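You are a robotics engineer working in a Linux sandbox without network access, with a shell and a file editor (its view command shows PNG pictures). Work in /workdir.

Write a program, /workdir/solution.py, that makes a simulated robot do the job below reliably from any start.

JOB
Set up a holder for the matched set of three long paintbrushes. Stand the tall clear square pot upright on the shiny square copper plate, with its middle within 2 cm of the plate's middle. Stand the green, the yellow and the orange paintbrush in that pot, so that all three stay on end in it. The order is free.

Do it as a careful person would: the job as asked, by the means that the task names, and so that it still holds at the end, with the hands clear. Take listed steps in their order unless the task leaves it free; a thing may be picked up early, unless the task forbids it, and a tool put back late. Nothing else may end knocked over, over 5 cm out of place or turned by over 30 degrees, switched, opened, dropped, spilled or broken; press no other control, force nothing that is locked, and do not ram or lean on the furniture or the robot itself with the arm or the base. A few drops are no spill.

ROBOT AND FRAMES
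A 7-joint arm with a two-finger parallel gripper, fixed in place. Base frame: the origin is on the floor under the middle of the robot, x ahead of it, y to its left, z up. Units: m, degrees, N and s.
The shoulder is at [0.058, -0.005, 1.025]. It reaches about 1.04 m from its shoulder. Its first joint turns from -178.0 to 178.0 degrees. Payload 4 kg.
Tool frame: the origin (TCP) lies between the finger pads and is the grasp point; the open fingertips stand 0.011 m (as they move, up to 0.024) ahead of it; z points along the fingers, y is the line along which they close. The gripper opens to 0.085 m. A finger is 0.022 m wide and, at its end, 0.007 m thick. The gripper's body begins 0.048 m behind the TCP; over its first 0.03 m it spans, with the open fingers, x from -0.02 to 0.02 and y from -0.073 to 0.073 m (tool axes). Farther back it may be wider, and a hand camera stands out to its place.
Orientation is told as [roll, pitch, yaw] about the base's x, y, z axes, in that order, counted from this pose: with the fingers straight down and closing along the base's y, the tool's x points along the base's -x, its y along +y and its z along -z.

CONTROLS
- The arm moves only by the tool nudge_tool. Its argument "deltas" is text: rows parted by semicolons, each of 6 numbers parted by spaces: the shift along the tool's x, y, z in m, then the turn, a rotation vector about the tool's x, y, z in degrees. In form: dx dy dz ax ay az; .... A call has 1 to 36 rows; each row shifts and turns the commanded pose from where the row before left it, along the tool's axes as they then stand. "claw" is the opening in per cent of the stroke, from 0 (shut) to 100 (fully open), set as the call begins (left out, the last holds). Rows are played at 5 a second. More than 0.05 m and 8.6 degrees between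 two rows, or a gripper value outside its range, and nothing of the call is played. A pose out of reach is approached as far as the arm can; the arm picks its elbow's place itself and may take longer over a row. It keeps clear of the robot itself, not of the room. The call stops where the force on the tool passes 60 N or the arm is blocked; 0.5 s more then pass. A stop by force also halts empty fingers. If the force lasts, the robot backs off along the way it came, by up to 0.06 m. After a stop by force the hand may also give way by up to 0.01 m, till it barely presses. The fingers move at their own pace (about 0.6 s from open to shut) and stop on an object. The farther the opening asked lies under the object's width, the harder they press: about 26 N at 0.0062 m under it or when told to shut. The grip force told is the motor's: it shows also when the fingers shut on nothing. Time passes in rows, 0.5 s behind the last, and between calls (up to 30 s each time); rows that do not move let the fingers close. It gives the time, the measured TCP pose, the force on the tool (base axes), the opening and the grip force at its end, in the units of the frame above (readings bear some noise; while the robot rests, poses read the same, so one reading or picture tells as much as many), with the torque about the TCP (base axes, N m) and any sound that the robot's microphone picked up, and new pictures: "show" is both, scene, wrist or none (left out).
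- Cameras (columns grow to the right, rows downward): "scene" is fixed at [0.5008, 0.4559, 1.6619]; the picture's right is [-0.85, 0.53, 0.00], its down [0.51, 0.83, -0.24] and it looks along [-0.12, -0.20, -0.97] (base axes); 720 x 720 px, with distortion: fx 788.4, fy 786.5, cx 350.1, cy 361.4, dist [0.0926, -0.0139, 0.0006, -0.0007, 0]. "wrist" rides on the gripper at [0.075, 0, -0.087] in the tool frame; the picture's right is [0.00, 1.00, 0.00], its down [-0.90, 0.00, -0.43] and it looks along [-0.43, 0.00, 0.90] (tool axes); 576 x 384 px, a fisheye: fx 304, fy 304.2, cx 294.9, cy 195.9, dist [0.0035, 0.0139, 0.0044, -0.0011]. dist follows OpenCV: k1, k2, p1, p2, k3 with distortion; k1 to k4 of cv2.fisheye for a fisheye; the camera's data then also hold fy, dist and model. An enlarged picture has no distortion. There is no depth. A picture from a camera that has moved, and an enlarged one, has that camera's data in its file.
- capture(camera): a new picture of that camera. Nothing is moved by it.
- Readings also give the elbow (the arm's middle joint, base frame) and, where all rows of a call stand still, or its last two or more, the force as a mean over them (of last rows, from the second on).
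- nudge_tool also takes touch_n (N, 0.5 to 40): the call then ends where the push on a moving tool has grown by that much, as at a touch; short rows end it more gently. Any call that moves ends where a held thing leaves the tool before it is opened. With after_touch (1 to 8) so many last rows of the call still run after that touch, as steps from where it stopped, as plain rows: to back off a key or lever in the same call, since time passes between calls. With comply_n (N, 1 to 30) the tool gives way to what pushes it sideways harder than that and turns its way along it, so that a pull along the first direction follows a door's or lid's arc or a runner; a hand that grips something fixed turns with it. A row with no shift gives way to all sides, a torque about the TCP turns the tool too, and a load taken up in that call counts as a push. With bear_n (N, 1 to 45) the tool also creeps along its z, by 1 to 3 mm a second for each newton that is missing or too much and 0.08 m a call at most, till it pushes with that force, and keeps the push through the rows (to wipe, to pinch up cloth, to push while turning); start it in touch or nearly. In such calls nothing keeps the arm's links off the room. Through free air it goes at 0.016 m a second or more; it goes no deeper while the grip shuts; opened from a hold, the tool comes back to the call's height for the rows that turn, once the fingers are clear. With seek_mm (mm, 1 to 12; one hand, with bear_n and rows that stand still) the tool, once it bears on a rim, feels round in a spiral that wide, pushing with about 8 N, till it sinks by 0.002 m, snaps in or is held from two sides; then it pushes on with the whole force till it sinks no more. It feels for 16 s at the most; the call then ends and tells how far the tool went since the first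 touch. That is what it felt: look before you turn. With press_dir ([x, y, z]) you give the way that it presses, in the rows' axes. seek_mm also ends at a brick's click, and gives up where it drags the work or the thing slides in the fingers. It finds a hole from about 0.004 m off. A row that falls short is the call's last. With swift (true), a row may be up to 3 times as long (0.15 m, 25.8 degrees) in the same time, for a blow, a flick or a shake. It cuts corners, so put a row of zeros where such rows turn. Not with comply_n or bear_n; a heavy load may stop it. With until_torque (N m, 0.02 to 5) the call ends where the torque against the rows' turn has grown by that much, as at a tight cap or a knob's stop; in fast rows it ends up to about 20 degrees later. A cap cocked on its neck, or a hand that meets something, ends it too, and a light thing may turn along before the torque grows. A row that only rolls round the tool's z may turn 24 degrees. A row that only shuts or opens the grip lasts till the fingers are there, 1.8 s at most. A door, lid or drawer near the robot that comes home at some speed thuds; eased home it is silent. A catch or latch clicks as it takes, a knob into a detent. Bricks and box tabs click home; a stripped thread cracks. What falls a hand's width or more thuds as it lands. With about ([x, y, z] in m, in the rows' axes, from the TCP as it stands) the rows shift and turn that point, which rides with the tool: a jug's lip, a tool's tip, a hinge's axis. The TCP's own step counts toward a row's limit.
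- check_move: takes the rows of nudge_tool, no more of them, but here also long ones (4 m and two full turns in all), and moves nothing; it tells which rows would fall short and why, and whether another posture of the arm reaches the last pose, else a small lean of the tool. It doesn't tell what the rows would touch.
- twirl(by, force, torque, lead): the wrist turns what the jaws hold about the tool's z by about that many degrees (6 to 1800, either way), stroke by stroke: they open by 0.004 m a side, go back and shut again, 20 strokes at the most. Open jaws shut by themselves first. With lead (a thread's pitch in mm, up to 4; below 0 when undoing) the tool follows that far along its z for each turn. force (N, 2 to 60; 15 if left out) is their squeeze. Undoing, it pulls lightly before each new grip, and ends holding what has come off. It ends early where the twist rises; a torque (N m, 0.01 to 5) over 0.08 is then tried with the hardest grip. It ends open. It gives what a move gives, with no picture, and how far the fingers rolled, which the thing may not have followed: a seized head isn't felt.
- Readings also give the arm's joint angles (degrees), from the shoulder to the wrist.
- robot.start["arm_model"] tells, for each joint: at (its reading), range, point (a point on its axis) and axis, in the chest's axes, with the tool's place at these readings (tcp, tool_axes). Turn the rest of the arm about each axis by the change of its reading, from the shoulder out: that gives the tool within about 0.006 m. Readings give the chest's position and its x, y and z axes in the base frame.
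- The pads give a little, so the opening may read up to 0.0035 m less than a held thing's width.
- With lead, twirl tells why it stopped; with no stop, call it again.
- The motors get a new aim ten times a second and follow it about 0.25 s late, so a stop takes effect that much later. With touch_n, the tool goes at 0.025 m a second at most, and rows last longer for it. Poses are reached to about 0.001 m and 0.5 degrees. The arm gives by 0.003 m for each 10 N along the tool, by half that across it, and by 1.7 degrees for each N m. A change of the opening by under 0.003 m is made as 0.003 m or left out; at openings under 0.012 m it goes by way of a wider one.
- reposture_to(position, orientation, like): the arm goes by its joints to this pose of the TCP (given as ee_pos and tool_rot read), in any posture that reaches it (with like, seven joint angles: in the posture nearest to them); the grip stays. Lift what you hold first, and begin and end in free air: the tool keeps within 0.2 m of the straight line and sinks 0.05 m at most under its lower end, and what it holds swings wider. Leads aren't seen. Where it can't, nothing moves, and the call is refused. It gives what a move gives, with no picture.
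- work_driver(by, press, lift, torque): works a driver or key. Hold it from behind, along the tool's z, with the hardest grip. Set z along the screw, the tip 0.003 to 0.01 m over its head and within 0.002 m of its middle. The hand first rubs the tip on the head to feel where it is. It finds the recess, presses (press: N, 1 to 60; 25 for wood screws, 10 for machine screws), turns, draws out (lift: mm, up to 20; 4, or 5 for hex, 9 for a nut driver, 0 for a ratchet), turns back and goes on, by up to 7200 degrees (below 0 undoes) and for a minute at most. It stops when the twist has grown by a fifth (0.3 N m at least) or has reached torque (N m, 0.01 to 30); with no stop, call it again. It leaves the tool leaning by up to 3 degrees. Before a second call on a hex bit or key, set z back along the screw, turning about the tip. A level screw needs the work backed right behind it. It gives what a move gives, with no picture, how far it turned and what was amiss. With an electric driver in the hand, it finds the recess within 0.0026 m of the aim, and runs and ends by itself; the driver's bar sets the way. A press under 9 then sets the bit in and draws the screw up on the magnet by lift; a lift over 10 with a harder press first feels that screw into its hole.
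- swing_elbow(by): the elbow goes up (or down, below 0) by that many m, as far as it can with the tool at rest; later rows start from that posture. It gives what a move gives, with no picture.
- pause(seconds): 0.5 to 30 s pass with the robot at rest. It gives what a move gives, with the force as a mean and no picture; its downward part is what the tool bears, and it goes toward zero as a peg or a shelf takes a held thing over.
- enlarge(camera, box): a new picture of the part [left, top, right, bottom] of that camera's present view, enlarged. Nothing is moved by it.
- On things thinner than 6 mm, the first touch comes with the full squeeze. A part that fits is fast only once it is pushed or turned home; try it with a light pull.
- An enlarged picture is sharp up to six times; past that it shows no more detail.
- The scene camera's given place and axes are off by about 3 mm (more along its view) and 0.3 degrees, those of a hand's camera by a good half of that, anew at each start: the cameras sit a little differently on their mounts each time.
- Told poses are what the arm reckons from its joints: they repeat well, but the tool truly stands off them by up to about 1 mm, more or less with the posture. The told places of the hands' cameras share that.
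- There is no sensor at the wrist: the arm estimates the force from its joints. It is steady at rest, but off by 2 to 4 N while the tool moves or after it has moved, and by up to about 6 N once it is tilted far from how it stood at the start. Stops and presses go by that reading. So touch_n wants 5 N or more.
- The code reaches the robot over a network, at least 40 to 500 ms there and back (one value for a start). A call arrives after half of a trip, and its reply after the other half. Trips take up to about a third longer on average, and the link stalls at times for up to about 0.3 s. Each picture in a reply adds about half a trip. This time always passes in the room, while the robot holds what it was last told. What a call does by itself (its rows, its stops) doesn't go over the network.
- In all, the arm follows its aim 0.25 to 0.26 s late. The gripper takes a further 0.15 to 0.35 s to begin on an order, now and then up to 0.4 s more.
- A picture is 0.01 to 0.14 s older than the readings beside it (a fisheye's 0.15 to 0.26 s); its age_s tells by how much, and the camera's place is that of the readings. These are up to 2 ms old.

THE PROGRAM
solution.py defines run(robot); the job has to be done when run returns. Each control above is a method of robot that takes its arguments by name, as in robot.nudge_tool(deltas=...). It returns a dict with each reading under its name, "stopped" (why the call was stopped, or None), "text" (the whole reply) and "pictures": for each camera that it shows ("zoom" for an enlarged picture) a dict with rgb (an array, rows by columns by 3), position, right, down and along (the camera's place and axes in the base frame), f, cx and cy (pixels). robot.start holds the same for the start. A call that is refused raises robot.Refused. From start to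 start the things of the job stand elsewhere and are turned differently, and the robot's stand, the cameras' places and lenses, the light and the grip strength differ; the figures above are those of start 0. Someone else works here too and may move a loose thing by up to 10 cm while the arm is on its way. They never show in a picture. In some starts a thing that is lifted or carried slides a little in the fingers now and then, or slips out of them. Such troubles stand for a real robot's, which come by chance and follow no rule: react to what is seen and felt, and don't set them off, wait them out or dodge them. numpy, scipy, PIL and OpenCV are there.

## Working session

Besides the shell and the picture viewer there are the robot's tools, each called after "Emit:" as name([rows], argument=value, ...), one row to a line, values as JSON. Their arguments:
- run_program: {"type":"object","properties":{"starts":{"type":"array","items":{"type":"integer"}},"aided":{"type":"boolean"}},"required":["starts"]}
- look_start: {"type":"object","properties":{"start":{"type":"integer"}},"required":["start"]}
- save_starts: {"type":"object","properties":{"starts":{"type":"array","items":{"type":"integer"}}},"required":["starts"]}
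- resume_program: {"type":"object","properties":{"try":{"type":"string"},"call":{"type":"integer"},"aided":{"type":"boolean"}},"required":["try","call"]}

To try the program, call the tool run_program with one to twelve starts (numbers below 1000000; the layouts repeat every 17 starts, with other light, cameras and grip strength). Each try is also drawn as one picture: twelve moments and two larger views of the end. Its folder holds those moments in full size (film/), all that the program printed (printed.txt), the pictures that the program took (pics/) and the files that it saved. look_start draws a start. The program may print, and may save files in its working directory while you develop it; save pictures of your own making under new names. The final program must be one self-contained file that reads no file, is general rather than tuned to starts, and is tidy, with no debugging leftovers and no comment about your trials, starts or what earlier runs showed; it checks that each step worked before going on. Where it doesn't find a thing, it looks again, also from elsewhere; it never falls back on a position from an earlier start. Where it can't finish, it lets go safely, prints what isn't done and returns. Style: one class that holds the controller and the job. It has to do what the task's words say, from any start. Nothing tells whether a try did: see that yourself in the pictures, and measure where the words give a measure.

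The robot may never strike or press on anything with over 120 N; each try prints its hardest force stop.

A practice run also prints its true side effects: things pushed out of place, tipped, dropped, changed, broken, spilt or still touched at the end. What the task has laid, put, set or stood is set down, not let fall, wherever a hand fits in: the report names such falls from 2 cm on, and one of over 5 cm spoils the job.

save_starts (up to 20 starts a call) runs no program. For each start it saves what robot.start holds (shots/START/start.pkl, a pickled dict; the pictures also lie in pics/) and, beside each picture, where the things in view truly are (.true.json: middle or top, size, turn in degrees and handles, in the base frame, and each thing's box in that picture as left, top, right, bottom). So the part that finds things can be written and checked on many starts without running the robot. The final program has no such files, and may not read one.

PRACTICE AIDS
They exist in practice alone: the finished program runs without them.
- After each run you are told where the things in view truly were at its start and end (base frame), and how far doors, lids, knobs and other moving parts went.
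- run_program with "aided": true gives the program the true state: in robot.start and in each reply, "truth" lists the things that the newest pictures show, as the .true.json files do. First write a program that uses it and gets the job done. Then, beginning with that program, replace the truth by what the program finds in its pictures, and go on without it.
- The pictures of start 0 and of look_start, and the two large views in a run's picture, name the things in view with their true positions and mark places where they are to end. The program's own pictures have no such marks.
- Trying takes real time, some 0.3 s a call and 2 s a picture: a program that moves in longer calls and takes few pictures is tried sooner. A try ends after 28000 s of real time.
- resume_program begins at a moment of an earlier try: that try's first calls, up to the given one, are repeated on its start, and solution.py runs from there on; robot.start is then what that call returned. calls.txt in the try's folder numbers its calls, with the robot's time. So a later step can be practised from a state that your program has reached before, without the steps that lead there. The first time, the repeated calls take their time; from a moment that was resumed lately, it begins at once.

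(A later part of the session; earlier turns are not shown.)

Emit:
run_program(starts=[1,2,3,4,5,6,7,8,9,10,11,12], aided=true)

```text
start 1: the program ran to its end; ended at 196 s after 83 calls; force stops 0; side effects: none; picture: runs/007_start1/film.png
truly, at the start (base frame, m): clear brush pot middle [0.352, 0.383, 0.779], turned 117.0 degrees; copper plate middle [0.295, 0.465, 0.721], turned 94.0 degrees; paintbrush middle [0.381, 0.209, 0.725], turned 172.0 degrees; clear pot top [0.352, 0.383, 0.724], turned 117.0 degrees; paintbrush middle [0.6, 0.241, 0.725], turned -126.0 degrees; paintbrush middle [0.612, 0.137, 0.725], turned -118.0 degrees; wet plaster plaque middle [0.566, 0.402, 0.724], turned -45.0 degrees; rainbow picture disc middle [0.656, 0.391, 0.721], turned -45.0 degrees; fish picture disc middle [0.707, 0.34, 0.721], turned -45.0 degrees; powdered star tile middle [0.636, 0.467, 0.722], turned -45.0 degrees; scratch art board middle [0.744, 0.235, 0.721], turned -45.0 degrees; badge shell middle [0.704, 0.439, 0.722], turned -45.0 degrees; wooden stylus middle [0.786, 0.277, 0.724], turned -45.0 degrees; dry clay piece middle [0.277, 0.577, 0.73], turned -95.0 degrees; badge shell middle [0.755, 0.388, 0.722], turned -45.0 degrees; folded card middle [0.172, 0.546, 0.767], turned -33.0 degrees
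truly, at the end (base frame, m): clear brush pot middle [0.295, 0.465, 0.781], turned 133.0 degrees; copper plate middle [0.295, 0.465, 0.721], turned 94.0 degrees; paintbrush middle [0.273, 0.461, 0.812], turned 141.0 degrees; clear pot top [0.295, 0.465, 0.726], turned 133.0 degrees; paintbrush middle [0.303, 0.489, 0.812], turned 121.0 degrees; paintbrush middle [0.284, 0.477, 0.814], turned -48.0 degrees
arry t 106.4 mid in hand [-57.   1.  22.] ang -1.0 -0.0 w 0.0084 32.0
   in t 110.0 mid in hand [-58.   1.  22.] ang -1.0 -0.0 w 0.0084 32.0
   down t 112.3 mid in hand [-57.   1.  22.] ang -1.0 -0.0 w 0.0084 31.8
   q [ 39.9  58.7  14.2  89.8 103.4 -89.3 -32.2]
state t 122.3 pot [0.295 0.465 0.722] 133.0 0 plate [0.295 0.465 0.722]
    in pot: foot [-28.  13.] rim [25. 21.]
    in pot: foot [-25. -14.] rim [ 25. -22.]
    lying [0.612 0.137 0.725] -118.0
 brush 2 grasp 0.153 0 0.367
   short: would fall short: row 5, 6, 7, 8, 9, 10 (row 5: joint 6, 7 at its end (1 is at the shoulder); short by 0.018 m and 12.0 degrees; another posture of the arm reaches the last pose)
   off (np.float64(0.002510982707163879), np.float64(0.2448776644952737)) [ 23.7  51.4  25.   88.5 152.7 -46.1  74.4]
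   gripped t 141.2 mid in hand [-59.  -1.  21.] ang -1.0 1.0 w 0.0084 32.3
   insert [132.  70.   1.] [ 28.095  56.636  -4.797  95.259 -67.874  75.144 150.383]
   lift t 143.0 mid in hand [-62.  -1.  18.] ang -13.0 1.0 w 0.008 31.5
   up t 145.6 mid in hand [-62.  -1.  19.] ang -13.0 1.0 w 0.008 31.6
   short: would fall short: row 5, 6, 7, 8, 9, 10, 11, 12 (row 5: the arm would meet the robot's body; short by 0.005 m and 3.0 degrees; another posture of the arm reaches the last pose)
   STOP stopped in row 9: the held thing left the tool; the commanded pose is now the measured one [0.467 0.238 1.02 ] 0.0
   carry t 149.4 mid in hand [-74. -56. 292.] ang -151.0 9.0 w 0.0 24.3
 BRUSH LOST
state t 156.3 pot [0.295 0.465 0.722] 133.0 0 plate [0.295 0.465 0.722]
    in pot: foot [-28.  13.] rim [25. 21.]
    in pot: foot [-25. -14.] rim [ 25. -22.]
    lying [0.426 0.164 0.725] 30.0
 brush 2 grasp 0.153 0 0.215
   gripped t 168.6 mid in hand [-58.   0.  21.] ang -1.0 -0.0 w 0.0063 30.5
   insert [133.  71.   0.] [ 28.12   56.648  -4.629  95.298 -67.958  75.354 150.657]
   lift t 170.5 mid in hand [-58.   0.  22.] ang -1.0 -0.0 w 0.0063 30.8
   up t 173.2 mid in hand [-57.   0.  21.] ang -1.0 -0.0 w 0.0063 30.8
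   carry t 179.2 mid in hand [-58.   0.  21.] ang -0.0 0.0 w 0.0063 30.2
   in t 182.8 mid in hand [-59.   0.  21.] ang -0.0 0.0 w 0.0063 30.2
   down t 185.0 mid in hand [-59.  -0.  21.] ang -0.0 0.0 w 0.0063 31.0
   q [  50.5   60.1   31.7   96.3   94.6 -100.8  -23.7]
state t 194.9 pot [0.295 0.465 0.722] 133.0 0 plate [0.295 0.465 0.722]
    in pot: foot [-28.  13.] rim [25. 21.]
    in pot: foot [-26. -14.] rim [ 24. -25.]
    in pot: foot [-19.   0.] rim [27. -0.]
DONE

start 2: the program ran to its end; ended at 129 s after 67 calls; force stops 0; side effects: none; picture: runs/007_start2/film.png
truly, at the start (base frame, m): clear brush pot middle [0.433, 0.432, 0.779], turned -160.0 degrees; copper plate middle [0.292, 0.313, 0.721], turned 30.0 degrees; paintbrush middle [0.452, 0.238, 0.725], turned -46.0 degrees; clear pot top [0.433, 0.432, 0.724], turned -160.0 degrees; paintbrush middle [0.543, 0.221, 0.725], turned 133.0 degrees; paintbrush middle [0.57, 0.252, 0.725], turned 129.0 degrees
truly, at the end (base frame, m): clear brush pot middle [0.292, 0.314, 0.781], turned -118.0 degrees; copper plate middle [0.292, 0.313, 0.721], turned 30.0 degrees; paintbrush middle [0.288, 0.339, 0.814], turned 143.0 degrees; clear pot top [0.292, 0.314, 0.726], turned -118.0 degrees; paintbrush middle [0.272, 0.302, 0.812], turned 161.0 degrees; paintbrush middle [0.279, 0.321, 0.815], turned 152.0 degrees
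] 129.0
 brush 1 grasp 0.153 0 0.086
   gripped t 40.6 mid in hand [-58.   0.  20.] ang -0.0 -0.0 w 0.0084 27.7
   insert [160.  70.  -9.] [ 24.921  56.393  10.26   96.991 -48.423  94.945 168.482]
   lift t 42.0 mid in hand [-58.   0.  21.] ang -0.0 -0.0 w 0.0084 26.4
   up t 44.2 mid in hand [-57.   0.  21.] ang -0.0 -0.0 w 0.0084 26.8
   carry t 47.7 mid in hand [-58.   1.  21.] ang -0.0 -0.0 w 0.0084 26.9
   in t 51.0 mid in hand [-58.   0.  22.] ang -1.0 -0.0 w 0.0084 26.6
   down t 52.8 mid in hand [-58.   1.  21.] ang -1.0 -0.0 w 0.0084 26.9
   q [ -6.7  66.1 -42.6  96.  -18.5  72.3 136.1]
state t 60.9 pot [0.292 0.314 0.722] -118.0 0 plate [0.292 0.313 0.722]
    lying [0.452 0.238 0.725] -46.0
    in pot: foot [14. 28.] rim [ 22. -25.]
    lying [0.57  0.252 0.725] 129.0
 brush 0 grasp 0.153 0 0.139
   gripped t 71.7 mid in hand [-59.   0.  20.] ang -0.0 -0.0 w 0.0084 26.8
   insert [143.  70.   9.] [ 27.856  59.145   8.973  87.643 -50.382  98.161 155.837]
   lift t 73.1 mid in hand [-59.  -0.  20.] ang -0.0 -0.0 w 0.0084 26.3
   up t 75.3 mid in hand [-59.   0.  21.] ang -0.0 -0.0 w 0.0084 27.4
   carry t 84.5 mid in hand [-59.   0.  21.] ang -0.0 0.0 w 0.0084 26.6
   in t 87.7 mid in hand [-59.   0.  21.] ang -1.0 -0.0 w 0.0084 26.9
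   down t 89.5 mid in hand [-58.   0.  21.] ang -1.0 0.0 w 0.0084 27.1
   q [  5.   64.1 -31.2  87.1 -27.7  80.  134.7]
   off (np.float64(0.0026289365054967583), np.float64(0.24502017006509305)) [-18.3   8.6  -7.4 100.4   1.2  70.9  50.5]
state t 97.8 pot [0.292 0.314 0.722] -118.0 0 plate [0.292 0.313 0.722]
    in pot: foot [-15.  18.] rim [-22. -25.]
    in pot: foot [14. 28.] rim [ 22. -25.]
    lying [0.57  0.252 0.725] 129.0
 brush 2 grasp 0.153 0 0.109
   gripped t 108.5 mid in hand [-59.   0.  20.] ang 0.0 0.0 w 0.0084 27.3
   insert [152.  71.  -0.] [ 27.772  57.773  11.827  92.516 -50.384  97.862 163.262]
   lift t 109.9 mid in hand [-58.   0.  21.] ang 0.0 0.0 w 0.0084 26.5
   up t 112.1 mid in hand [-59.   0.  21.] ang -1.0 -0.0 w 0.0084 27.2
   carry t 115.6 mid in hand [-60.   0.  21.] ang 0.0 0.0 w 0.0084 27.0
   in t 118.8 mid in hand [-59.  -0.  21.] ang 0.0 0.0 w 0.0084 26.7
   down t 120.6 mid in hand [-59.  -0.  21.] ang -0.0 0.0 w 0.0084 26.1
   q [ -6.5  70.3 -49.1  91.  -13.2  73.3 125.9]
state t 128.5 pot [0.292 0.314 0.722] -118.0 0 plate [0.292 0.313 0.722]
    in pot: foot [-15.  20.] rim [-22. -26.]
    in pot: foot [14. 28.] rim [ 22. -25.]
    in pot: foot [-0. 21.] rim [ -0. -25.]
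DONE

start 3: the program ran to its end; ended at 135 s after 67 calls; force stops 0; side effects: none; picture: runs/007_start3/film.png
truly, at the start (base frame, m): clear brush pot middle [0.277, 0.355, 0.779], turned -134.0 degrees; copper plate middle [0.339, 0.414, 0.721], turned -112.0 degrees; paintbrush middle [0.287, 0.259, 0.725], turned -43.0 degrees; clear pot top [0.277, 0.355, 0.724], turned -134.0 degrees; paintbrush middle [0.582, 0.138, 0.725], turned -86.0 degrees; paintbrush middle [0.469, 0.305, 0.725], turned 123.0 degrees; wet plaster plaque middle [0.53, 0.437, 0.724], turned -45.0 degrees; rainbow picture disc middle [0.621, 0.426, 0.721], turned -45.0 degrees; folded card middle [0.137, 0.581, 0.767], turned -33.0 degrees; dry clay piece middle [0.242, 0.613, 0.73], turned -95.0 degrees; powdered star tile middle [0.601, 0.502, 0.722], turned -45.0 degrees; fish picture disc middle [0.672, 0.375, 0.721], turned -45.0 degrees; clay hedgehog middle [0.283, 0.649, 0.733], turned 145.0 degrees
truly, at the end (base frame, m): clear brush pot middle [0.339, 0.414, 0.781], turned -139.0 degrees; copper plate middle [0.339, 0.415, 0.721], turned -112.0 degrees; paintbrush middle [0.347, 0.436, 0.812], turned 120.0 degrees; clear pot top [0.339, 0.414, 0.726], turned -139.0 degrees; paintbrush middle [0.28, 0.481, 0.789], turned -51.0 degrees; paintbrush middle [0.317, 0.411, 0.812], turned 139.0 degrees
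.305 0.725] 123.0
 brush 2 grasp 0.153 15 0.014
   gripped t 38.5 mid in hand [-57.  -1.   9.] ang 13.0 1.0 w 0.0084 31.9
   insert [167.  85. -36.] [ 22.331  66.436   3.269  93.918 -70.857  95.022 165.614]
   lift t 39.9 mid in hand [-57.  -1.   9.] ang 13.0 1.0 w 0.0084 31.7
   up t 42.1 mid in hand [-57.  -1.   9.] ang 13.0 1.0 w 0.0084 31.5
   carry t 45.7 mid in hand [-57.  -1.  10.] ang 15.0 2.0 w 0.0084 31.9
   in t 49.0 mid in hand [-57.  -1.   9.] ang 14.0 2.0 w 0.0084 32.4
   down t 50.8 mid in hand [-57.  -1.   8.] ang 15.0 1.0 w 0.0084 31.6
   q [ -9.2  82.6 -52.2  92.6 -28.9  58.3 135.9]
state t 59.5 pot [0.339 0.414 0.722] -139.0 0 plate [0.339 0.415 0.722]
    lying [0.287 0.259 0.725] -43.0
    lying [0.582 0.138 0.725] -86.0
    in pot: foot [14. 28.] rim [ 20. -25.]
 brush 0 grasp 0.153 0 0.086
   gripped t 69.1 mid in hand [-59.  -0.  20.] ang 0.0 -0.0 w 0.0084 31.7
   insert [122.  71.   9.] [ 22.388  58.991  -3.181  88.071 -63.13   81.243 144.376]
   lift t 70.5 mid in hand [-58.   0.  20.] ang 0.0 0.0 w 0.0084 31.9
   up t 72.8 mid in hand [-58.  -0.  20.] ang 0.0 -0.0 w 0.0084 32.4
   carry t 81.3 mid in hand [-59.  -0.  20.] ang -0.0 -0.0 w 0.0084 31.7
   in t 84.5 mid in hand [-59.   0.  19.] ang -0.0 -0.0 w 0.0084 31.7
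   down t 86.4 mid in hand [-59.   0.  19.] ang -0.0 -0.0 w 0.0084 31.7
   q [ 20.3  59.2  -6.9  88.1 -61.1  78.9 143.1]
state t 94.8 pot [0.339 0.414 0.722] -139.0 0 plate [0.339 0.415 0.722]
    in pot: foot [-12.  26.] rim [-22. -24.]
    lying [0.582 0.138 0.725] -86.0
    in pot: foot [14. 28.] rim [ 20. -25.]
 brush 1 grasp 0.153 0 0.322
   gripped t 106.5 mid in hand [-58.   0.  20.] ang -0.0 0.0 w 0.0084 31.7
   insert [131.  71.   0.] [ 23.034  56.86   -0.643  94.084 -65.152  80.809 151.863]
   lift t 108.0 mid in hand [-58.  -0.  21.] ang -0.0 0.0 w 0.0084 32.1
   up t 110.3 mid in hand [-58.  -0.  20.] ang -0.0 -0.0 w 0.0084 31.9
   carry t 121.4 mid in hand [41.  0. 38.] ang 61.0 0.0 w 0.0044 27.2
   off (np.float64(0.002920281228552018), np.float64(0.2737049157890063)) [ 16.7  57.  -11.1  93.6 -59.2  74.9 147.3]
   in t 124.6 mid in hand [42.  1. 38.] ang 61.0 0.0 w 0.0044 27.4
   down t 126.0 mid in hand [41.  0. 38.] ang 61.0 0.0 w 0.0044 27.1
   q [ 16.5  57.8 -11.3  93.7 -59.3  74.4 148.5]
state t 134.3 pot [0.339 0.414 0.722] -139.0 0 plate [0.339 0.415 0.722]
    in pot: foot [-13.  27.] rim [-23. -23.]
    in pot: foot [  3. -30.] rim [  -1. -122.]
    in pot: foot [13. 28.] rim [ 20. -25.]
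DONE

start 4: the program crashed; ended at 115 s after 58 calls; force stops 0; side effects: paintbrush is still touched; picture: runs/007_start4/film.png
truly, at the start (base frame, m): clear brush pot middle [0.506, 0.519, 0.779], turned -73.0 degrees; copper plate middle [0.351, 0.41, 0.721], turned 121.0 degrees; paintbrush middle [0.536, 0.34, 0.725], turned -42.0 degrees; clear pot top [0.506, 0.519, 0.724], turned -73.0 degrees; paintbrush middle [0.568, 0.146, 0.725], turned -121.0 degrees; paintbrush middle [0.351, 0.294, 0.725], turned -123.0 degrees; folded card middle [0.172, 0.546, 0.767], turned -33.0 degrees; green paper middle [0.141, 0.566, 0.72], its own corners [[-0.009, 0.562, 0.72], [0.123, 0.417, 0.72], [0.291, 0.57, 0.72], [0.159, 0.715, 0.72]], 100% lying open; dry clay piece middle [0.277, 0.577, 0.73], turned -95.0 degrees; crumpled tissue middle [0.206, 0.642, 0.726], turned 31.0 degrees; clay snail middle [0.254, 0.668, 0.738], turned 155.0 degrees; clay hedgehog middle [0.319, 0.614, 0.733], turned 145.0 degrees; slime cup middle [0.096, 0.701, 0.737], turned -45.0 degrees; dry clay piece middle [0.215, 0.696, 0.728], turned -95.0 degrees; spatula middle [0.036, 0.682, 0.721], turned 10.0 degrees; clay duck middle [0.284, 0.695, 0.749], turned 120.0 degrees
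truly, at the end (base frame, m): clear brush pot middle [0.352, 0.411, 0.781], turned -50.0 degrees; copper plate middle [0.351, 0.41, 0.721], turned 121.0 degrees; paintbrush middle [0.483, 0.27, 0.999], turned -41.0 degrees; clear pot top [0.352, 0.411, 0.726], turned -50.0 degrees; paintbrush middle [0.568, 0.146, 0.725], turned -121.0 degrees; paintbrush middle [0.327, 0.406, 0.812], turned 145.0 degrees; wet plaster plaque middle [0.566, 0.402, 0.724], turned -45.0 degrees; rainbow picture disc middle [0.656, 0.391, 0.721], turned -45.0 degrees; fish picture disc middle [0.707, 0.34, 0.721], turned -45.0 degrees; scratch art board middle [0.744, 0.235, 0.721], turned -45.0 degrees; wooden stylus middle [0.786, 0.277, 0.724], turned -45.0 degrees; powdered star tile middle [0.636, 0.467, 0.722], turned -45.0 degrees; badge shell middle [0.704, 0.439, 0.722], turned -45.0 degrees; badge shell middle [0.755, 0.388, 0.722], turned -45.0 degrees; clay slug middle [0.863, 0.297, 0.735], turned -45.0 degrees; glue stick lid middle [0.896, 0.365, 0.796], turned -102.0 degrees
 and 12.0 degrees; another posture of the arm reaches the last pose)
   gripped t 109.9 mid in hand [-67.  -0.  21.] ang -27.0 -0.0 w 0.0089 30.6
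   insert [121.  70.   9.] [ 21.414  59.295  -3.077  86.846 -62.837  81.497 143.461]
   lift t 111.2 mid in hand [-66.  -0.  20.] ang -27.0 -0.0 w 0.0083 30.8
   up t 113.6 mid in hand [-66.  -0.  21.] ang -27.0 -0.0 w 0.0083 30.4
   short: would fall short: row 5, 6, 7, 8, 9, 10, 11 (row 5: joint 5, 6 at its end (1 is at the shoulder); short by 0.025 m and 18.0 degrees; another posture of the arm reaches the last pose)
   short: would fall short: row 13, 14, 15, 16, 17, 18, 19, 20 (row 13: joint 7 at its end (1 is at the shoulder); short by 0.003 m and 6.0 degrees; another posture of the arm reaches the last pose)
Traceback (most recent call last):
  File "solution.py", line 262, in run
    Job(robot).run()
    ~~~~~~~~~~~~~~^^
  File "solution.py", line 258, in run
    if not any(self.stand_brush(T, k, [b for b, i in zip(T['b'], inside) if i]) for k in todo): return
           ~~~^^^^^^^^^^^^^^^^^^^^^^^^^^^^^^^^^^^^^^^^^^^^^^^^^^^^^^^^^^^^^^^^^^^^^^^^^^^^^^^^
  File "solution.py", line 258, in <genexpr>
    if not any(self.stand_brush(T, k, [b for b, i in zip(T['b'], inside) if i]) for k in todo): return
               ~~~~~~~~~~~~~~~~^^^^^^^^^^^^^^^^^^^^^^^^^^^^^^^^^^^^^^^^^^^^^^^^
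  File "solution.py", line 234, in stand_brush
    f(); self.log(tag, k)
    ~^^
  File "solution.py", line 231, in <lambda>
    ('carry', lambda: self.travel((entry, R2), [(end, R2)], z=1.02, step=.03)),
                      ~~~~~~~~~~~^^^^^^^^^^^^^^^^^^^^^^^^^^^^^^^^^^^^^^^^^^^^
  File "solution.py", line 133, in travel
    self.move([self.aloft(*a, 1.0)]); self.repost(*self.aloft(*b, 1.0))
                                      ~~~~~~~~~~~^^^^^^^^^^^^^^^^^^^^^^
  File "solution.py", line 105, in repost
    self.take(self.robot.reposture_to(position=list(p), orientation=list(e), like=list(q)))
              ~~~~~~~~~~~~~~~~~~~~~~~^^^^^^^^^^^^^^^^^^^^^^^^^^^^^^^^^^^^^^^^^^^^^^^^^^^^^
Refused: it found no way there; nothing moved

start 5: the program ran to its end; ended at 159 s after 67 calls; force stops 0; side effects: none; picture: runs/007_start5/film.png
truly, at the start (base frame, m): clear brush pot middle [0.37, 0.547, 0.779], turned 159.0 degrees; copper plate middle [0.321, 0.406, 0.721], turned 7.0 degrees; paintbrush middle [0.504, 0.42, 0.724], turned -37.0 degrees; clear pot top [0.37, 0.547, 0.724], turned 159.0 degrees; paintbrush middle [0.486, 0.219, 0.725], turned -38.0 degrees; paintbrush middle [0.714, 0.296, 0.725], turned -60.0 degrees
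truly, at the end (base frame, m): clear brush pot middle [0.32, 0.406, 0.781], turned 134.0 degrees; copper plate middle [0.321, 0.406, 0.721], turned 7.0 degrees; paintbrush middle [0.296, 0.399, 0.812], turned 146.0 degrees; clear pot top [0.32, 0.406, 0.726], turned 134.0 degrees; paintbrush middle [0.326, 0.427, 0.812], turned 123.0 degrees; paintbrush middle [0.311, 0.417, 0.814], turned 133.0 degrees
g -9.0 -0.0 w 0.0081 41.0
   up t 51.7 mid in hand [-59.   0.  21.] ang -9.0 -0.0 w 0.0084 42.2
   carry t 59.3 mid in hand [-60.  -0.  21.] ang -1.0 0.0 w 0.0081 41.7
   in t 62.9 mid in hand [-60.  -0.  21.] ang -2.0 0.0 w 0.0081 41.0
   off (np.float64(0.0032021961449936634), np.float64(0.2701000544714455)) [-15.9  89.6 -79.1  99.8  17.8  47.8  90.4]
   down t 65.1 mid in hand [-60.   0.  20.] ang -2.0 0.0 w 0.0081 42.0
   q [-15.9  89.6 -79.1  99.8  17.8  47.8  90.4]
   off (np.float64(0.004143390443722574), np.float64(0.17315466812085673)) [-62.2  20.  -66.6  99.1  18.9  73.6  31.3]
state t 74.8 pot [0.32  0.406 0.722] 134.0 0 plate [0.321 0.406 0.722]
    in pot: foot [-26.  15.] rim [24. 24.]
    lying [0.486 0.219 0.725] -38.0
    lying [0.714 0.296 0.725] -60.0
 brush 1 grasp 0.153 0 0.216
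   gripped t 87.5 mid in hand [-57.   1.  20.] ang -1.0 -0.0 w 0.0084 42.1
   insert [125.  70.   9.] [ 24.152  58.427  -1.372  89.574 -62.242  82.773 146.197]
   lift t 89.3 mid in hand [-57.   0.  21.] ang -1.0 -0.0 w 0.0084 42.4
   up t 92.0 mid in hand [-57.   1.  21.] ang -1.0 -0.0 w 0.0084 41.9
   carry t 100.0 mid in hand [-58.  -1.  21.] ang -1.0 -0.0 w 0.0084 42.3
   in t 103.6 mid in hand [-57.   0.  21.] ang -0.0 0.0 w 0.0084 42.0
   down t 105.8 mid in hand [-58.   0.  20.] ang -0.0 0.0 w 0.0084 41.2
   q [ -9.8 102.5 -96.4  88.4  38.1  62.1  68.7]
state t 115.2 pot [0.32  0.406 0.722] 134.0 0 plate [0.321 0.406 0.722]
    in pot: foot [-26.  15.] rim [24. 24.]
    in pot: foot [-28. -11.] rim [ 24. -21.]
    lying [0.714 0.296 0.725] -60.0
 brush 2 grasp 0.153 0 0.35
   off (np.float64(0.002959485214383621), np.float64(0.42434623764121143)) [ 16.4  79.7 -35.6  13.6  34.6  89.3 -84.1]
   gripped t 128.4 mid in hand [-59.  -0.  20.] ang 0.0 0.0 w 0.0084 42.3
   insert [134.  71.  -0.] [ 24.705  56.494   1.267  95.484 -64.202  82.829 153.965]
   lift t 130.2 mid in hand [-59.   0.  21.] ang -5.0 0.0 w 0.0084 42.1
   up t 132.9 mid in hand [-59.  -0.  20.] ang -5.0 0.0 w 0.0084 42.2
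   carry t 142.7 mid in hand [-59.  -0.  21.] ang -0.0 0.0 w 0.0084 42.2
   in t 146.3 mid in hand [-59.  -0.  20.] ang -0.0 0.0 w 0.0084 42.2
   down t 148.5 mid in hand [-59.  -0.  20.] ang -0.0 0.0 w 0.0084 42.4
   q [ -11.2  109.3 -104.7   93.7   48.9   65.1   62.2]
state t 158.4 pot [0.32  0.406 0.722] 134.0 0 plate [0.321 0.406 0.722]
    in pot: foot [-26.  14.] rim [23. 25.]
    in pot: foot [-27. -12.] rim [ 23. -21.]
    in pot: foot [-21.  -1.] rim [25. -1.]
DONE

start 6: the program ran to its end; ended at 111 s after 49 calls; force stops 0; side effects: none; picture: runs/007_start6/film.png
truly, at the start (base frame, m): clear brush pot middle [0.561, 0.593, 0.779], turned 154.0 degrees; copper plate middle [0.395, 0.405, 0.721], turned 156.0 degrees; paintbrush middle [0.41, 0.314, 0.725], turned 56.0 degrees; clear pot top [0.561, 0.593, 0.724], turned 154.0 degrees; paintbrush middle [0.625, 0.166, 0.725], turned 58.0 degrees; paintbrush middle [0.509, 0.41, 0.725], turned -33.0 degrees; wet plaster plaque middle [0.601, 0.437, 0.724], turned -45.0 degrees; rainbow picture disc middle [0.691, 0.426, 0.721], turned -45.0 degrees; folded card middle [0.208, 0.581, 0.767], turned -33.0 degrees; fish picture disc middle [0.742, 0.375, 0.721], turned -45.0 degrees; powdered star tile middle [0.672, 0.502, 0.722], turned -45.0 degrees; dry clay piece middle [0.312, 0.613, 0.73], turned -95.0 degrees; scratch art board middle [0.779, 0.27, 0.721], turned -45.0 degrees
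truly, at the end (base frame, m): clear brush pot middle [0.395, 0.406, 0.781], turned 120.0 degrees; copper plate middle [0.395, 0.405, 0.721], turned 156.0 degrees; paintbrush middle [0.41, 0.314, 0.725], turned 56.0 degrees; clear pot top [0.395, 0.406, 0.726], turned 120.0 degrees; paintbrush middle [0.406, 0.426, 0.812], turned 110.0 degrees; paintbrush middle [0.371, 0.406, 0.812], turned 131.0 degrees
.  71.  52.] [-10.7   8.8   1.4 100.   -0.2  71.5  52.1]
state t 5.2 pot [0.561 0.593 0.72 ] 154.0 0 plate [0.395 0.405 0.722]
    lying [0.41  0.314 0.725] 56.0
    lying [0.625 0.166 0.725] 58.0
    lying [0.509 0.41  0.725] -33.0
 pot grasp 14.0 24
   gripped t 16.7 pot in hand [-41.  -0.  93.] yaw -0.0 tilt 0 w 0.066 18.0
   lift t 18.2 pot in hand [-41.   0.  93.] yaw -0.0 tilt 0 w 0.066 18.8
   carry t 21.7 pot in hand [-41.  -0.  93.] yaw -0.0 tilt 0 w 0.066 18.8
   STOP stopped in row 18: the force on the tool changed by as much as was asked; the commanded pose now lies on the row's line, as far along as the tool got [0.395 0.406 0.824] 0.066
   down t 26.4 pot in hand [-41.  -0.  93.] yaw 0.0 tilt 0 w 0.066 18.4
state t 34.4 pot [0.395 0.406 0.722] 120.0 0 plate [0.395 0.405 0.722]
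    lying [0.41  0.314 0.725] 56.0
    lying [0.625 0.166 0.725] 58.0
    lying [0.509 0.41  0.725] -33.0
 NO GRASP 0
 brush 2 grasp 0.153 0 0.058
   gripped t 47.6 mid in hand [-59.  -0.  21.] ang 0.0 0.0 w 0.0084 20.9
   insert [129.  70.  -9.] [ 16.281  55.134  -2.572 100.207 -70.793  75.257 157.846]
   lift t 49.4 mid in hand [-59.   0.  21.] ang 0.0 0.0 w 0.0084 20.3
   up t 52.0 mid in hand [-59.   0.  22.] ang 0.0 0.0 w 0.0084 20.9
   carry t 60.0 mid in hand [-60.   0.  22.] ang -1.0 0.0 w 0.0084 21.4
   in t 63.5 mid in hand [-59.  -0.  21.] ang -1.0 0.0 w 0.0084 20.8
   down t 65.7 mid in hand [-59.  -1.  22.] ang -1.0 0.0 w 0.0084 20.6
   q [-17.2  78.5 -64.9  98.8  -9.5  39.2 111.3]
state t 74.5 pot [0.395 0.406 0.722] 120.0 0 plate [0.395 0.405 0.722]
    lying [0.41  0.314 0.725] 56.0
    lying [0.625 0.166 0.725] 58.0
    in pot: foot [-27.  13.] rim [25. 23.]
 NO GRASP 0
 brush 1 grasp 0.153 0 0.205
   gripped t 86.5 mid in hand [-57.  -0.  21.] ang -1.0 -0.0 w 0.0084 21.1
   insert [112.  70.   9.] [ 14.89   59.044  -7.406  88.394 -65.252  75.126 142.206]
   lift t 88.3 mid in hand [-58.  -0.  21.] ang -1.0 0.0 w 0.0084 20.9
   up t 90.8 mid in hand [-57.   0.  21.] ang -1.0 0.0 w 0.0084 20.6
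   carry t 95.6 mid in hand [-58.  -0.  21.] ang -1.0 0.0 w 0.0084 20.4
   in t 99.1 mid in hand [-57.  -0.  21.] ang -1.0 0.0 w 0.0084 21.0
   down t 101.2 mid in hand [-57.   0.  21.] ang -1.0 0.0 w 0.0084 20.7
   q [-15.2  90.8 -80.6  87.2  18.1  48.3  82.1]
state t 109.8 pot [0.395 0.406 0.722] 120.0 0 plate [0.395 0.405 0.722]
    lying [0.41  0.314 0.725] 56.0
    in pot: foot [-28. -13.] rim [ 25. -22.]
    in pot: foot [-27.  13.] rim [25. 23.]
 NO GRASP 0

start 7: the program ran to its end; ended at 154 s after 66 calls; force stops 0; side effects: none; picture: runs/007_start7/film.png
truly, at the start (base frame, m): clear brush pot middle [0.38, 0.449, 0.779], turned -141.0 degrees; copper plate middle [0.213, 0.358, 0.721], turned -43.0 degrees; paintbrush middle [0.551, 0.105, 0.725], turned -5.0 degrees; clear pot top [0.38, 0.449, 0.724], turned -141.0 degrees; paintbrush middle [0.416, 0.242, 0.725], turned -44.0 degrees; paintbrush middle [0.54, 0.323, 0.725], turned 146.0 degrees; scratch art board middle [0.744, 0.235, 0.721], turned -45.0 degrees; blank plywood gift tag middle [0.857, 0.105, 0.721], turned -45.0 degrees
truly, at the end (base frame, m): clear brush pot middle [0.212, 0.357, 0.781], turned -106.0 degrees; copper plate middle [0.213, 0.358, 0.721], turned -43.0 degrees; paintbrush middle [0.198, 0.362, 0.814], turned 165.0 degrees; clear pot top [0.212, 0.357, 0.726], turned -106.0 degrees; paintbrush middle [0.206, 0.379, 0.812], turned 154.0 degrees; paintbrush middle [0.195, 0.341, 0.812], turned 177.0 degrees
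0.358 0.722]
    lying [0.551 0.105 0.725] -5.0
    lying [0.416 0.242 0.725] -44.0
    lying [0.54  0.323 0.725] 146.0
 brush 2 grasp 0.153 0 0.145
   gripped t 51.3 mid in hand [-58.   0.  22.] ang -0.0 -0.0 w 0.0085 20.7
   insert [172.  70.  -9.] [ 36.587  55.977   8.693  97.998 -48.333  93.455 168.066]
   lift t 53.0 mid in hand [-58.   0.  22.] ang -0.0 -0.0 w 0.0085 20.8
   up t 55.6 mid in hand [-57.   0.  23.] ang -0.0 -0.0 w 0.0085 20.4
   carry t 59.7 mid in hand [-58.  -0.  23.] ang -2.0 -0.0 w 0.0085 20.9
   in t 63.2 mid in hand [-58.  -0.  24.] ang -2.0 -0.0 w 0.0085 20.6
   down t 65.2 mid in hand [-58.   0.  22.] ang -1.0 -0.0 w 0.0085 20.9
   q [  6.   65.7 -42.3  96.6 -19.   71.7 136.4]
state t 75.9 pot [0.212 0.357 0.722] -106.0 0 plate [0.213 0.358 0.722]
    lying [0.551 0.105 0.725] -5.0
    lying [0.416 0.242 0.725] -44.0
    in pot: foot [11. 26.] rim [ 23. -24.]
 brush 1 grasp 0.153 0 0.191
   gripped t 87.6 mid in hand [-59.   0.  22.] ang -1.0 0.0 w 0.0085 20.4
   insert [156.  70.   9.] [ 40.528  58.564   9.135  89.308 -50.799  97.365 156.683]
   lift t 89.3 mid in hand [-59.   0.  22.] ang -1.0 0.0 w 0.0085 21.5
   up t 91.8 mid in hand [-59.   0.  22.] ang -1.0 0.0 w 0.0085 21.0
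   carry t 100.3 mid in hand [-58.  -0.  22.] ang -1.0 -0.0 w 0.0085 20.6
   in t 103.8 mid in hand [-58.   0.  22.] ang -1.0 -0.0 w 0.0085 20.8
   down t 105.9 mid in hand [-58.  -0.  22.] ang -1.0 -0.0 w 0.0085 21.1
   q [ 26.4  59.8 -14.9  88.6 -38.5  85.6 144.9]
state t 115.5 pot [0.212 0.357 0.722] -106.0 0 plate [0.213 0.358 0.722]
    lying [0.551 0.105 0.725] -5.0
    in pot: foot [-13.  28.] rim [-22. -25.]
    in pot: foot [11. 26.] rim [ 23. -24.]
 brush 0 grasp 0.153 0 0.372
   gripped t 126.1 mid in hand [-58.  -1.  22.] ang -1.0 -0.0 w 0.0085 20.3
   insert [164.  71.  -0.] [ 40.31   57.355  11.6    93.919 -50.787  96.998 163.638]
   lift t 127.8 mid in hand [-58.  -0.  21.] ang -1.0 0.0 w 0.0085 20.4
   up t 130.2 mid in hand [-58.  -0.  22.] ang -1.0 0.0 w 0.0085 19.8
   carry t 137.6 mid in hand [-58.  -0.  22.] ang -0.0 -0.0 w 0.0085 21.0
   in t 141.1 mid in hand [-57.  -1.  22.] ang -0.0 -0.0 w 0.0085 20.3
   down t 143.1 mid in hand [-58.  -0.  22.] ang -0.0 -0.0 w 0.0085 20.9
   q [ 23.6  58.7 -15.8  93.2 -37.6  83.4 150. ]
state t 153.4 pot [0.212 0.357 0.722] -106.0 0 plate [0.213 0.358 0.722]
    in pot: foot [-2. 21.] rim [ -1. -25.]
    in pot: foot [-13.  28.] rim [-22. -25.]
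    in pot: foot [11. 26.] rim [ 23. -24.]
DONE

start 8: the program ran to its end; ended at 142 s after 67 calls; force stops 0; side effects: none; picture: runs/007_start8/film.png
truly, at the start (base frame, m): clear brush pot middle [0.481, 0.526, 0.779], turned 72.0 degrees; copper plate middle [0.255, 0.442, 0.721], turned 39.0 degrees; paintbrush middle [0.389, 0.197, 0.725], turned 130.0 degrees; clear pot top [0.481, 0.526, 0.724], turned 72.0 degrees; paintbrush middle [0.618, 0.249, 0.725], turned 22.0 degrees; paintbrush middle [0.505, 0.354, 0.725], turned -49.0 degrees; folded card middle [0.172, 0.546, 0.767], turned -33.0 degrees; green paper middle [0.141, 0.566, 0.72], its own corners [[-0.009, 0.562, 0.72], [0.123, 0.417, 0.72], [0.291, 0.57, 0.72], [0.159, 0.715, 0.72]], 100% lying open; dry clay piece middle [0.277, 0.577, 0.73], turned -95.0 degrees; crumpled tissue middle [0.206, 0.642, 0.726], turned 31.0 degrees; clay hedgehog middle [0.319, 0.614, 0.733], turned 145.0 degrees; clay snail middle [0.254, 0.668, 0.738], turned 155.0 degrees; slime cup middle [0.096, 0.701, 0.737], turned -45.0 degrees; spatula middle [0.036, 0.682, 0.721], turned 10.0 degrees; dry clay piece middle [0.215, 0.696, 0.728], turned -95.0 degrees; clay duck middle [0.284, 0.695, 0.749], turned 120.0 degrees
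truly, at the end (base frame, m): clear brush pot middle [0.255, 0.442, 0.781], turned 54.0 degrees; copper plate middle [0.255, 0.442, 0.721], turned 39.0 degrees; paintbrush middle [0.233, 0.431, 0.812], turned 161.0 degrees; clear pot top [0.255, 0.442, 0.726], turned 54.0 degrees; paintbrush middle [0.245, 0.449, 0.812], turned 143.0 degrees; paintbrush middle [0.254, 0.466, 0.814], turned 135.0 degrees
54 0.725] -49.0
 brush 0 grasp 0.153 0 0.076
   gripped t 44.2 mid in hand [-59.  -0.  20.] ang -1.0 0.0 w 0.0085 25.9
   insert [153.  70.  -9.] [ 34.422  55.381   3.951  99.49  -64.901  83.642 160.764]
   lift t 45.9 mid in hand [-59.   0.  21.] ang -1.0 0.0 w 0.0085 25.8
   up t 48.4 mid in hand [-59.  -0.  21.] ang -1.0 0.0 w 0.0085 25.3
   carry t 52.3 mid in hand [-58.  -1.  21.] ang -1.0 0.0 w 0.0085 25.9
   in t 55.7 mid in hand [-58.  -1.  21.] ang -1.0 0.0 w 0.0085 25.3
   down t 57.7 mid in hand [-58.  -1.  21.] ang -1.0 0.0 w 0.0085 25.9
   q [ 14.1  60.1 -28.7  98.6 -46.3  63.5 146.8]
state t 66.6 pot [0.255 0.442 0.722] 54.0 0 plate [0.255 0.442 0.722]
    in pot: foot [-10. -27.] rim [-20.  25.]
    lying [0.618 0.249 0.725] 22.0
    lying [0.505 0.354 0.725] -49.0
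 brush 2 grasp 0.153 0 0.219
   gripped t 78.0 mid in hand [-57.  -0.  20.] ang -0.0 0.0 w 0.0085 25.7
   insert [136.  70.   9.] [ 33.446  58.741  -0.941  88.617 -61.683  83.879 146.158]
   lift t 79.6 mid in hand [-57.   0.  21.] ang -0.0 0.0 w 0.0085 26.1
   up t 82.0 mid in hand [-57.   0.  20.] ang 0.0 0.0 w 0.0085 25.9
   off (np.float64(0.0025771311226989563), np.float64(0.29877364987566424)) [  0.   79.3 -88.3  89.6  11.6  57.1  75.9]
   carry t 91.3 mid in hand [-57.  -0.  21.] ang -1.0 -0.0 w 0.0085 25.9
   in t 94.5 mid in hand [-57.   0.  22.] ang -1.0 -0.0 w 0.0085 25.5
   down t 96.5 mid in hand [-57.  -0.  20.] ang -1.0 -0.0 w 0.0085 25.9
   q [ -0.4  90.9 -80.6  87.2  17.6  56.9  85.7]
state t 105.3 pot [0.255 0.442 0.722] 54.0 0 plate [0.255 0.442 0.722]
    in pot: foot [-10. -27.] rim [-20.  25.]
    lying [0.618 0.249 0.725] 22.0
    in pot: foot [ 13. -21.] rim [19. 25.]
 brush 1 grasp 0.153 0 0.346
   gripped t 116.5 mid in hand [-59.   0.  21.] ang 0.0 -0.0 w 0.0085 26.0
   insert [144.  71.   0.] [ 33.89   56.821   1.491  94.242 -63.415  83.778 153.33 ]
   lift t 118.1 mid in hand [-59.   1.  21.] ang 0.0 -0.0 w 0.0085 25.5
   up t 120.5 mid in hand [-59.   0.  21.] ang 0.0 -0.0 w 0.0085 25.9
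   carry t 127.0 mid in hand [-59.   0.  21.] ang -0.0 -0.0 w 0.0085 26.1
   in t 130.3 mid in hand [-59.  -1.  21.] ang -0.0 -0.0 w 0.0085 26.2
   down t 132.3 mid in hand [-58.   0.  21.] ang -0.0 0.0 w 0.0085 25.2
   q [ -3.5 100.6 -93.3  92.8  35.7  59.   73.1]
state t 141.3 pot [0.255 0.442 0.722] 54.0 0 plate [0.255 0.442 0.722]
    in pot: foot [-11. -26.] rim [-25.  23.]
    in pot: foot [ -1. -28.] rim [ 0. 25.]
    in pot: foot [ 13. -20.] rim [20. 25.]
DONE

start 9: the program ran to its end; ended at 141 s after 66 calls; force stops 0; side effects: none; picture: runs/007_start9/film.png
truly, at the start (base frame, m): clear brush pot middle [0.503, 0.48, 0.779], turned 90.0 degrees; copper plate middle [0.268, 0.316, 0.721], turned -59.0 degrees; paintbrush middle [0.448, 0.195, 0.725], turned 126.0 degrees; clear pot top [0.503, 0.48, 0.724], turned 90.0 degrees; paintbrush middle [0.44, 0.269, 0.725], turned 140.0 degrees; paintbrush middle [0.626, 0.147, 0.725], turned 51.0 degrees; folded card middle [0.208, 0.511, 0.767], turned -33.0 degrees; dry clay piece middle [0.312, 0.542, 0.73], turned -95.0 degrees; clay hedgehog middle [0.354, 0.578, 0.733], turned 145.0 degrees; clay scraper middle [0.408, 0.587, 0.722], turned -83.0 degrees; dry clay piece middle [0.375, 0.61, 0.729], turned -95.0 degrees; puff paint bottle lid middle [0.476, 0.615, 0.778], turned -45.0 degrees; green paper middle [0.177, 0.53, 0.72], its own corners [[0.027, 0.527, 0.72], [0.159, 0.382, 0.72], [0.326, 0.534, 0.72], [0.194, 0.679, 0.72]], 100% lying open; clay snail middle [0.29, 0.632, 0.738], turned 155.0 degrees; crumpled tissue middle [0.242, 0.607, 0.726], turned 31.0 degrees; clay duck middle [0.32, 0.659, 0.749], turned 120.0 degrees
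truly, at the end (base frame, m): clear brush pot middle [0.269, 0.317, 0.781], turned 67.0 degrees; copper plate middle [0.268, 0.316, 0.721], turned -59.0 degrees; paintbrush middle [0.262, 0.341, 0.815], turned 148.0 degrees; clear pot top [0.269, 0.317, 0.726], turned 67.0 degrees; paintbrush middle [0.25, 0.303, 0.812], turned 170.0 degrees; paintbrush middle [0.257, 0.322, 0.812], turned 158.0 degrees
2] 67.0 0 plate [0.268 0.316 0.722]
    lying [0.448 0.195 0.725] 126.0
    lying [0.44  0.269 0.725] 140.0
    lying [0.626 0.147 0.725] 51.0
 brush 1 grasp 0.153 0 0.017
   gripped t 45.1 mid in hand [-58.  -0.  21.] ang 0.0 0.0 w 0.0084 28.6
   insert [166.  71.  -9.] [ 26.67   56.288   8.237  96.969 -45.865  94.537 168.475]
   lift t 46.8 mid in hand [-58.   1.  22.] ang 0.0 0.0 w 0.0084 29.0
   up t 49.3 mid in hand [-58.   1.  21.] ang 0.0 0.0 w 0.0084 28.7
   carry t 53.3 mid in hand [-58.  -0.  21.] ang -0.0 0.0 w 0.0084 28.9
   in t 56.7 mid in hand [-58.  -0.  21.] ang -0.0 0.0 w 0.0084 29.0
   down t 58.8 mid in hand [-58.  -0.  22.] ang -0.0 0.0 w 0.0084 28.5
   q [  3.2  61.5 -30.2  95.9 -26.1  77.9 146. ]
state t 68.3 pot [0.269 0.317 0.722] 67.0 0 plate [0.268 0.316 0.722]
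    lying [0.448 0.195 0.725] 126.0
    in pot: foot [-11. -27.] rim [-23.  25.]
    lying [0.626 0.147 0.725] 51.0
 brush 0 grasp 0.153 0 0.035
   gripped t 80.9 mid in hand [-58.   0.  21.] ang -1.0 0.0 w 0.0084 28.6
   insert [149.  70.   9.] [ 31.597  58.96   10.024  88.323 -49.092  98.962 157.688]
   lift t 82.5 mid in hand [-58.   0.  21.] ang -1.0 0.0 w 0.0084 28.4
   up t 85.2 mid in hand [-58.   1.  21.] ang -1.0 0.0 w 0.0084 28.7
   carry t 89.2 mid in hand [-58.   0.  22.] ang -0.0 0.0 w 0.0084 29.5
   in t 92.6 mid in hand [-58.   0.  21.] ang -0.0 0.0 w 0.0084 28.4
   down t 94.7 mid in hand [-58.  -0.  22.] ang -0.0 0.0 w 0.0084 29.2
   q [  0.3  71.  -48.1  86.7 -13.   77.  122.5]
state t 103.8 pot [0.269 0.317 0.722] 67.0 0 plate [0.268 0.316 0.722]
    in pot: foot [ 14. -18.] rim [21. 25.]
    in pot: foot [-11. -27.] rim [-23.  25.]
    lying [0.626 0.147 0.725] 51.0
 brush 2 grasp 0.153 0 0.302
   gripped t 115.5 mid in hand [-59.   1.  20.] ang 0.0 0.0 w 0.0084 29.4
   insert [157.  71.  -0.] [ 31.545  57.659  12.815  93.174 -49.064  98.586 165.032]
   lift t 117.3 mid in hand [-58.   0.  20.] ang 0.0 0.0 w 0.0084 28.4
   up t 119.7 mid in hand [-58.   0.  20.] ang 0.0 0.0 w 0.0084 28.6
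   carry t 125.3 mid in hand [-59.   1.  21.] ang -0.0 -0.0 w 0.0084 28.4
   in t 128.8 mid in hand [-59.   1.  21.] ang -0.0 -0.0 w 0.0084 29.3
   down t 130.9 mid in hand [-59.  -0.  20.] ang -0.0 -0.0 w 0.0084 28.8
   q [ -9.9  81.8 -68.1  91.2   6.   73.2 108. ]
state t 140.0 pot [0.269 0.317 0.722] 67.0 0 plate [0.268 0.316 0.722]
    in pot: foot [ 14. -18.] rim [21. 25.]
    in pot: foot [-11. -27.] rim [-23.  25.]
    in pot: foot [  1. -27.] rim [-0. 26.]
DONE

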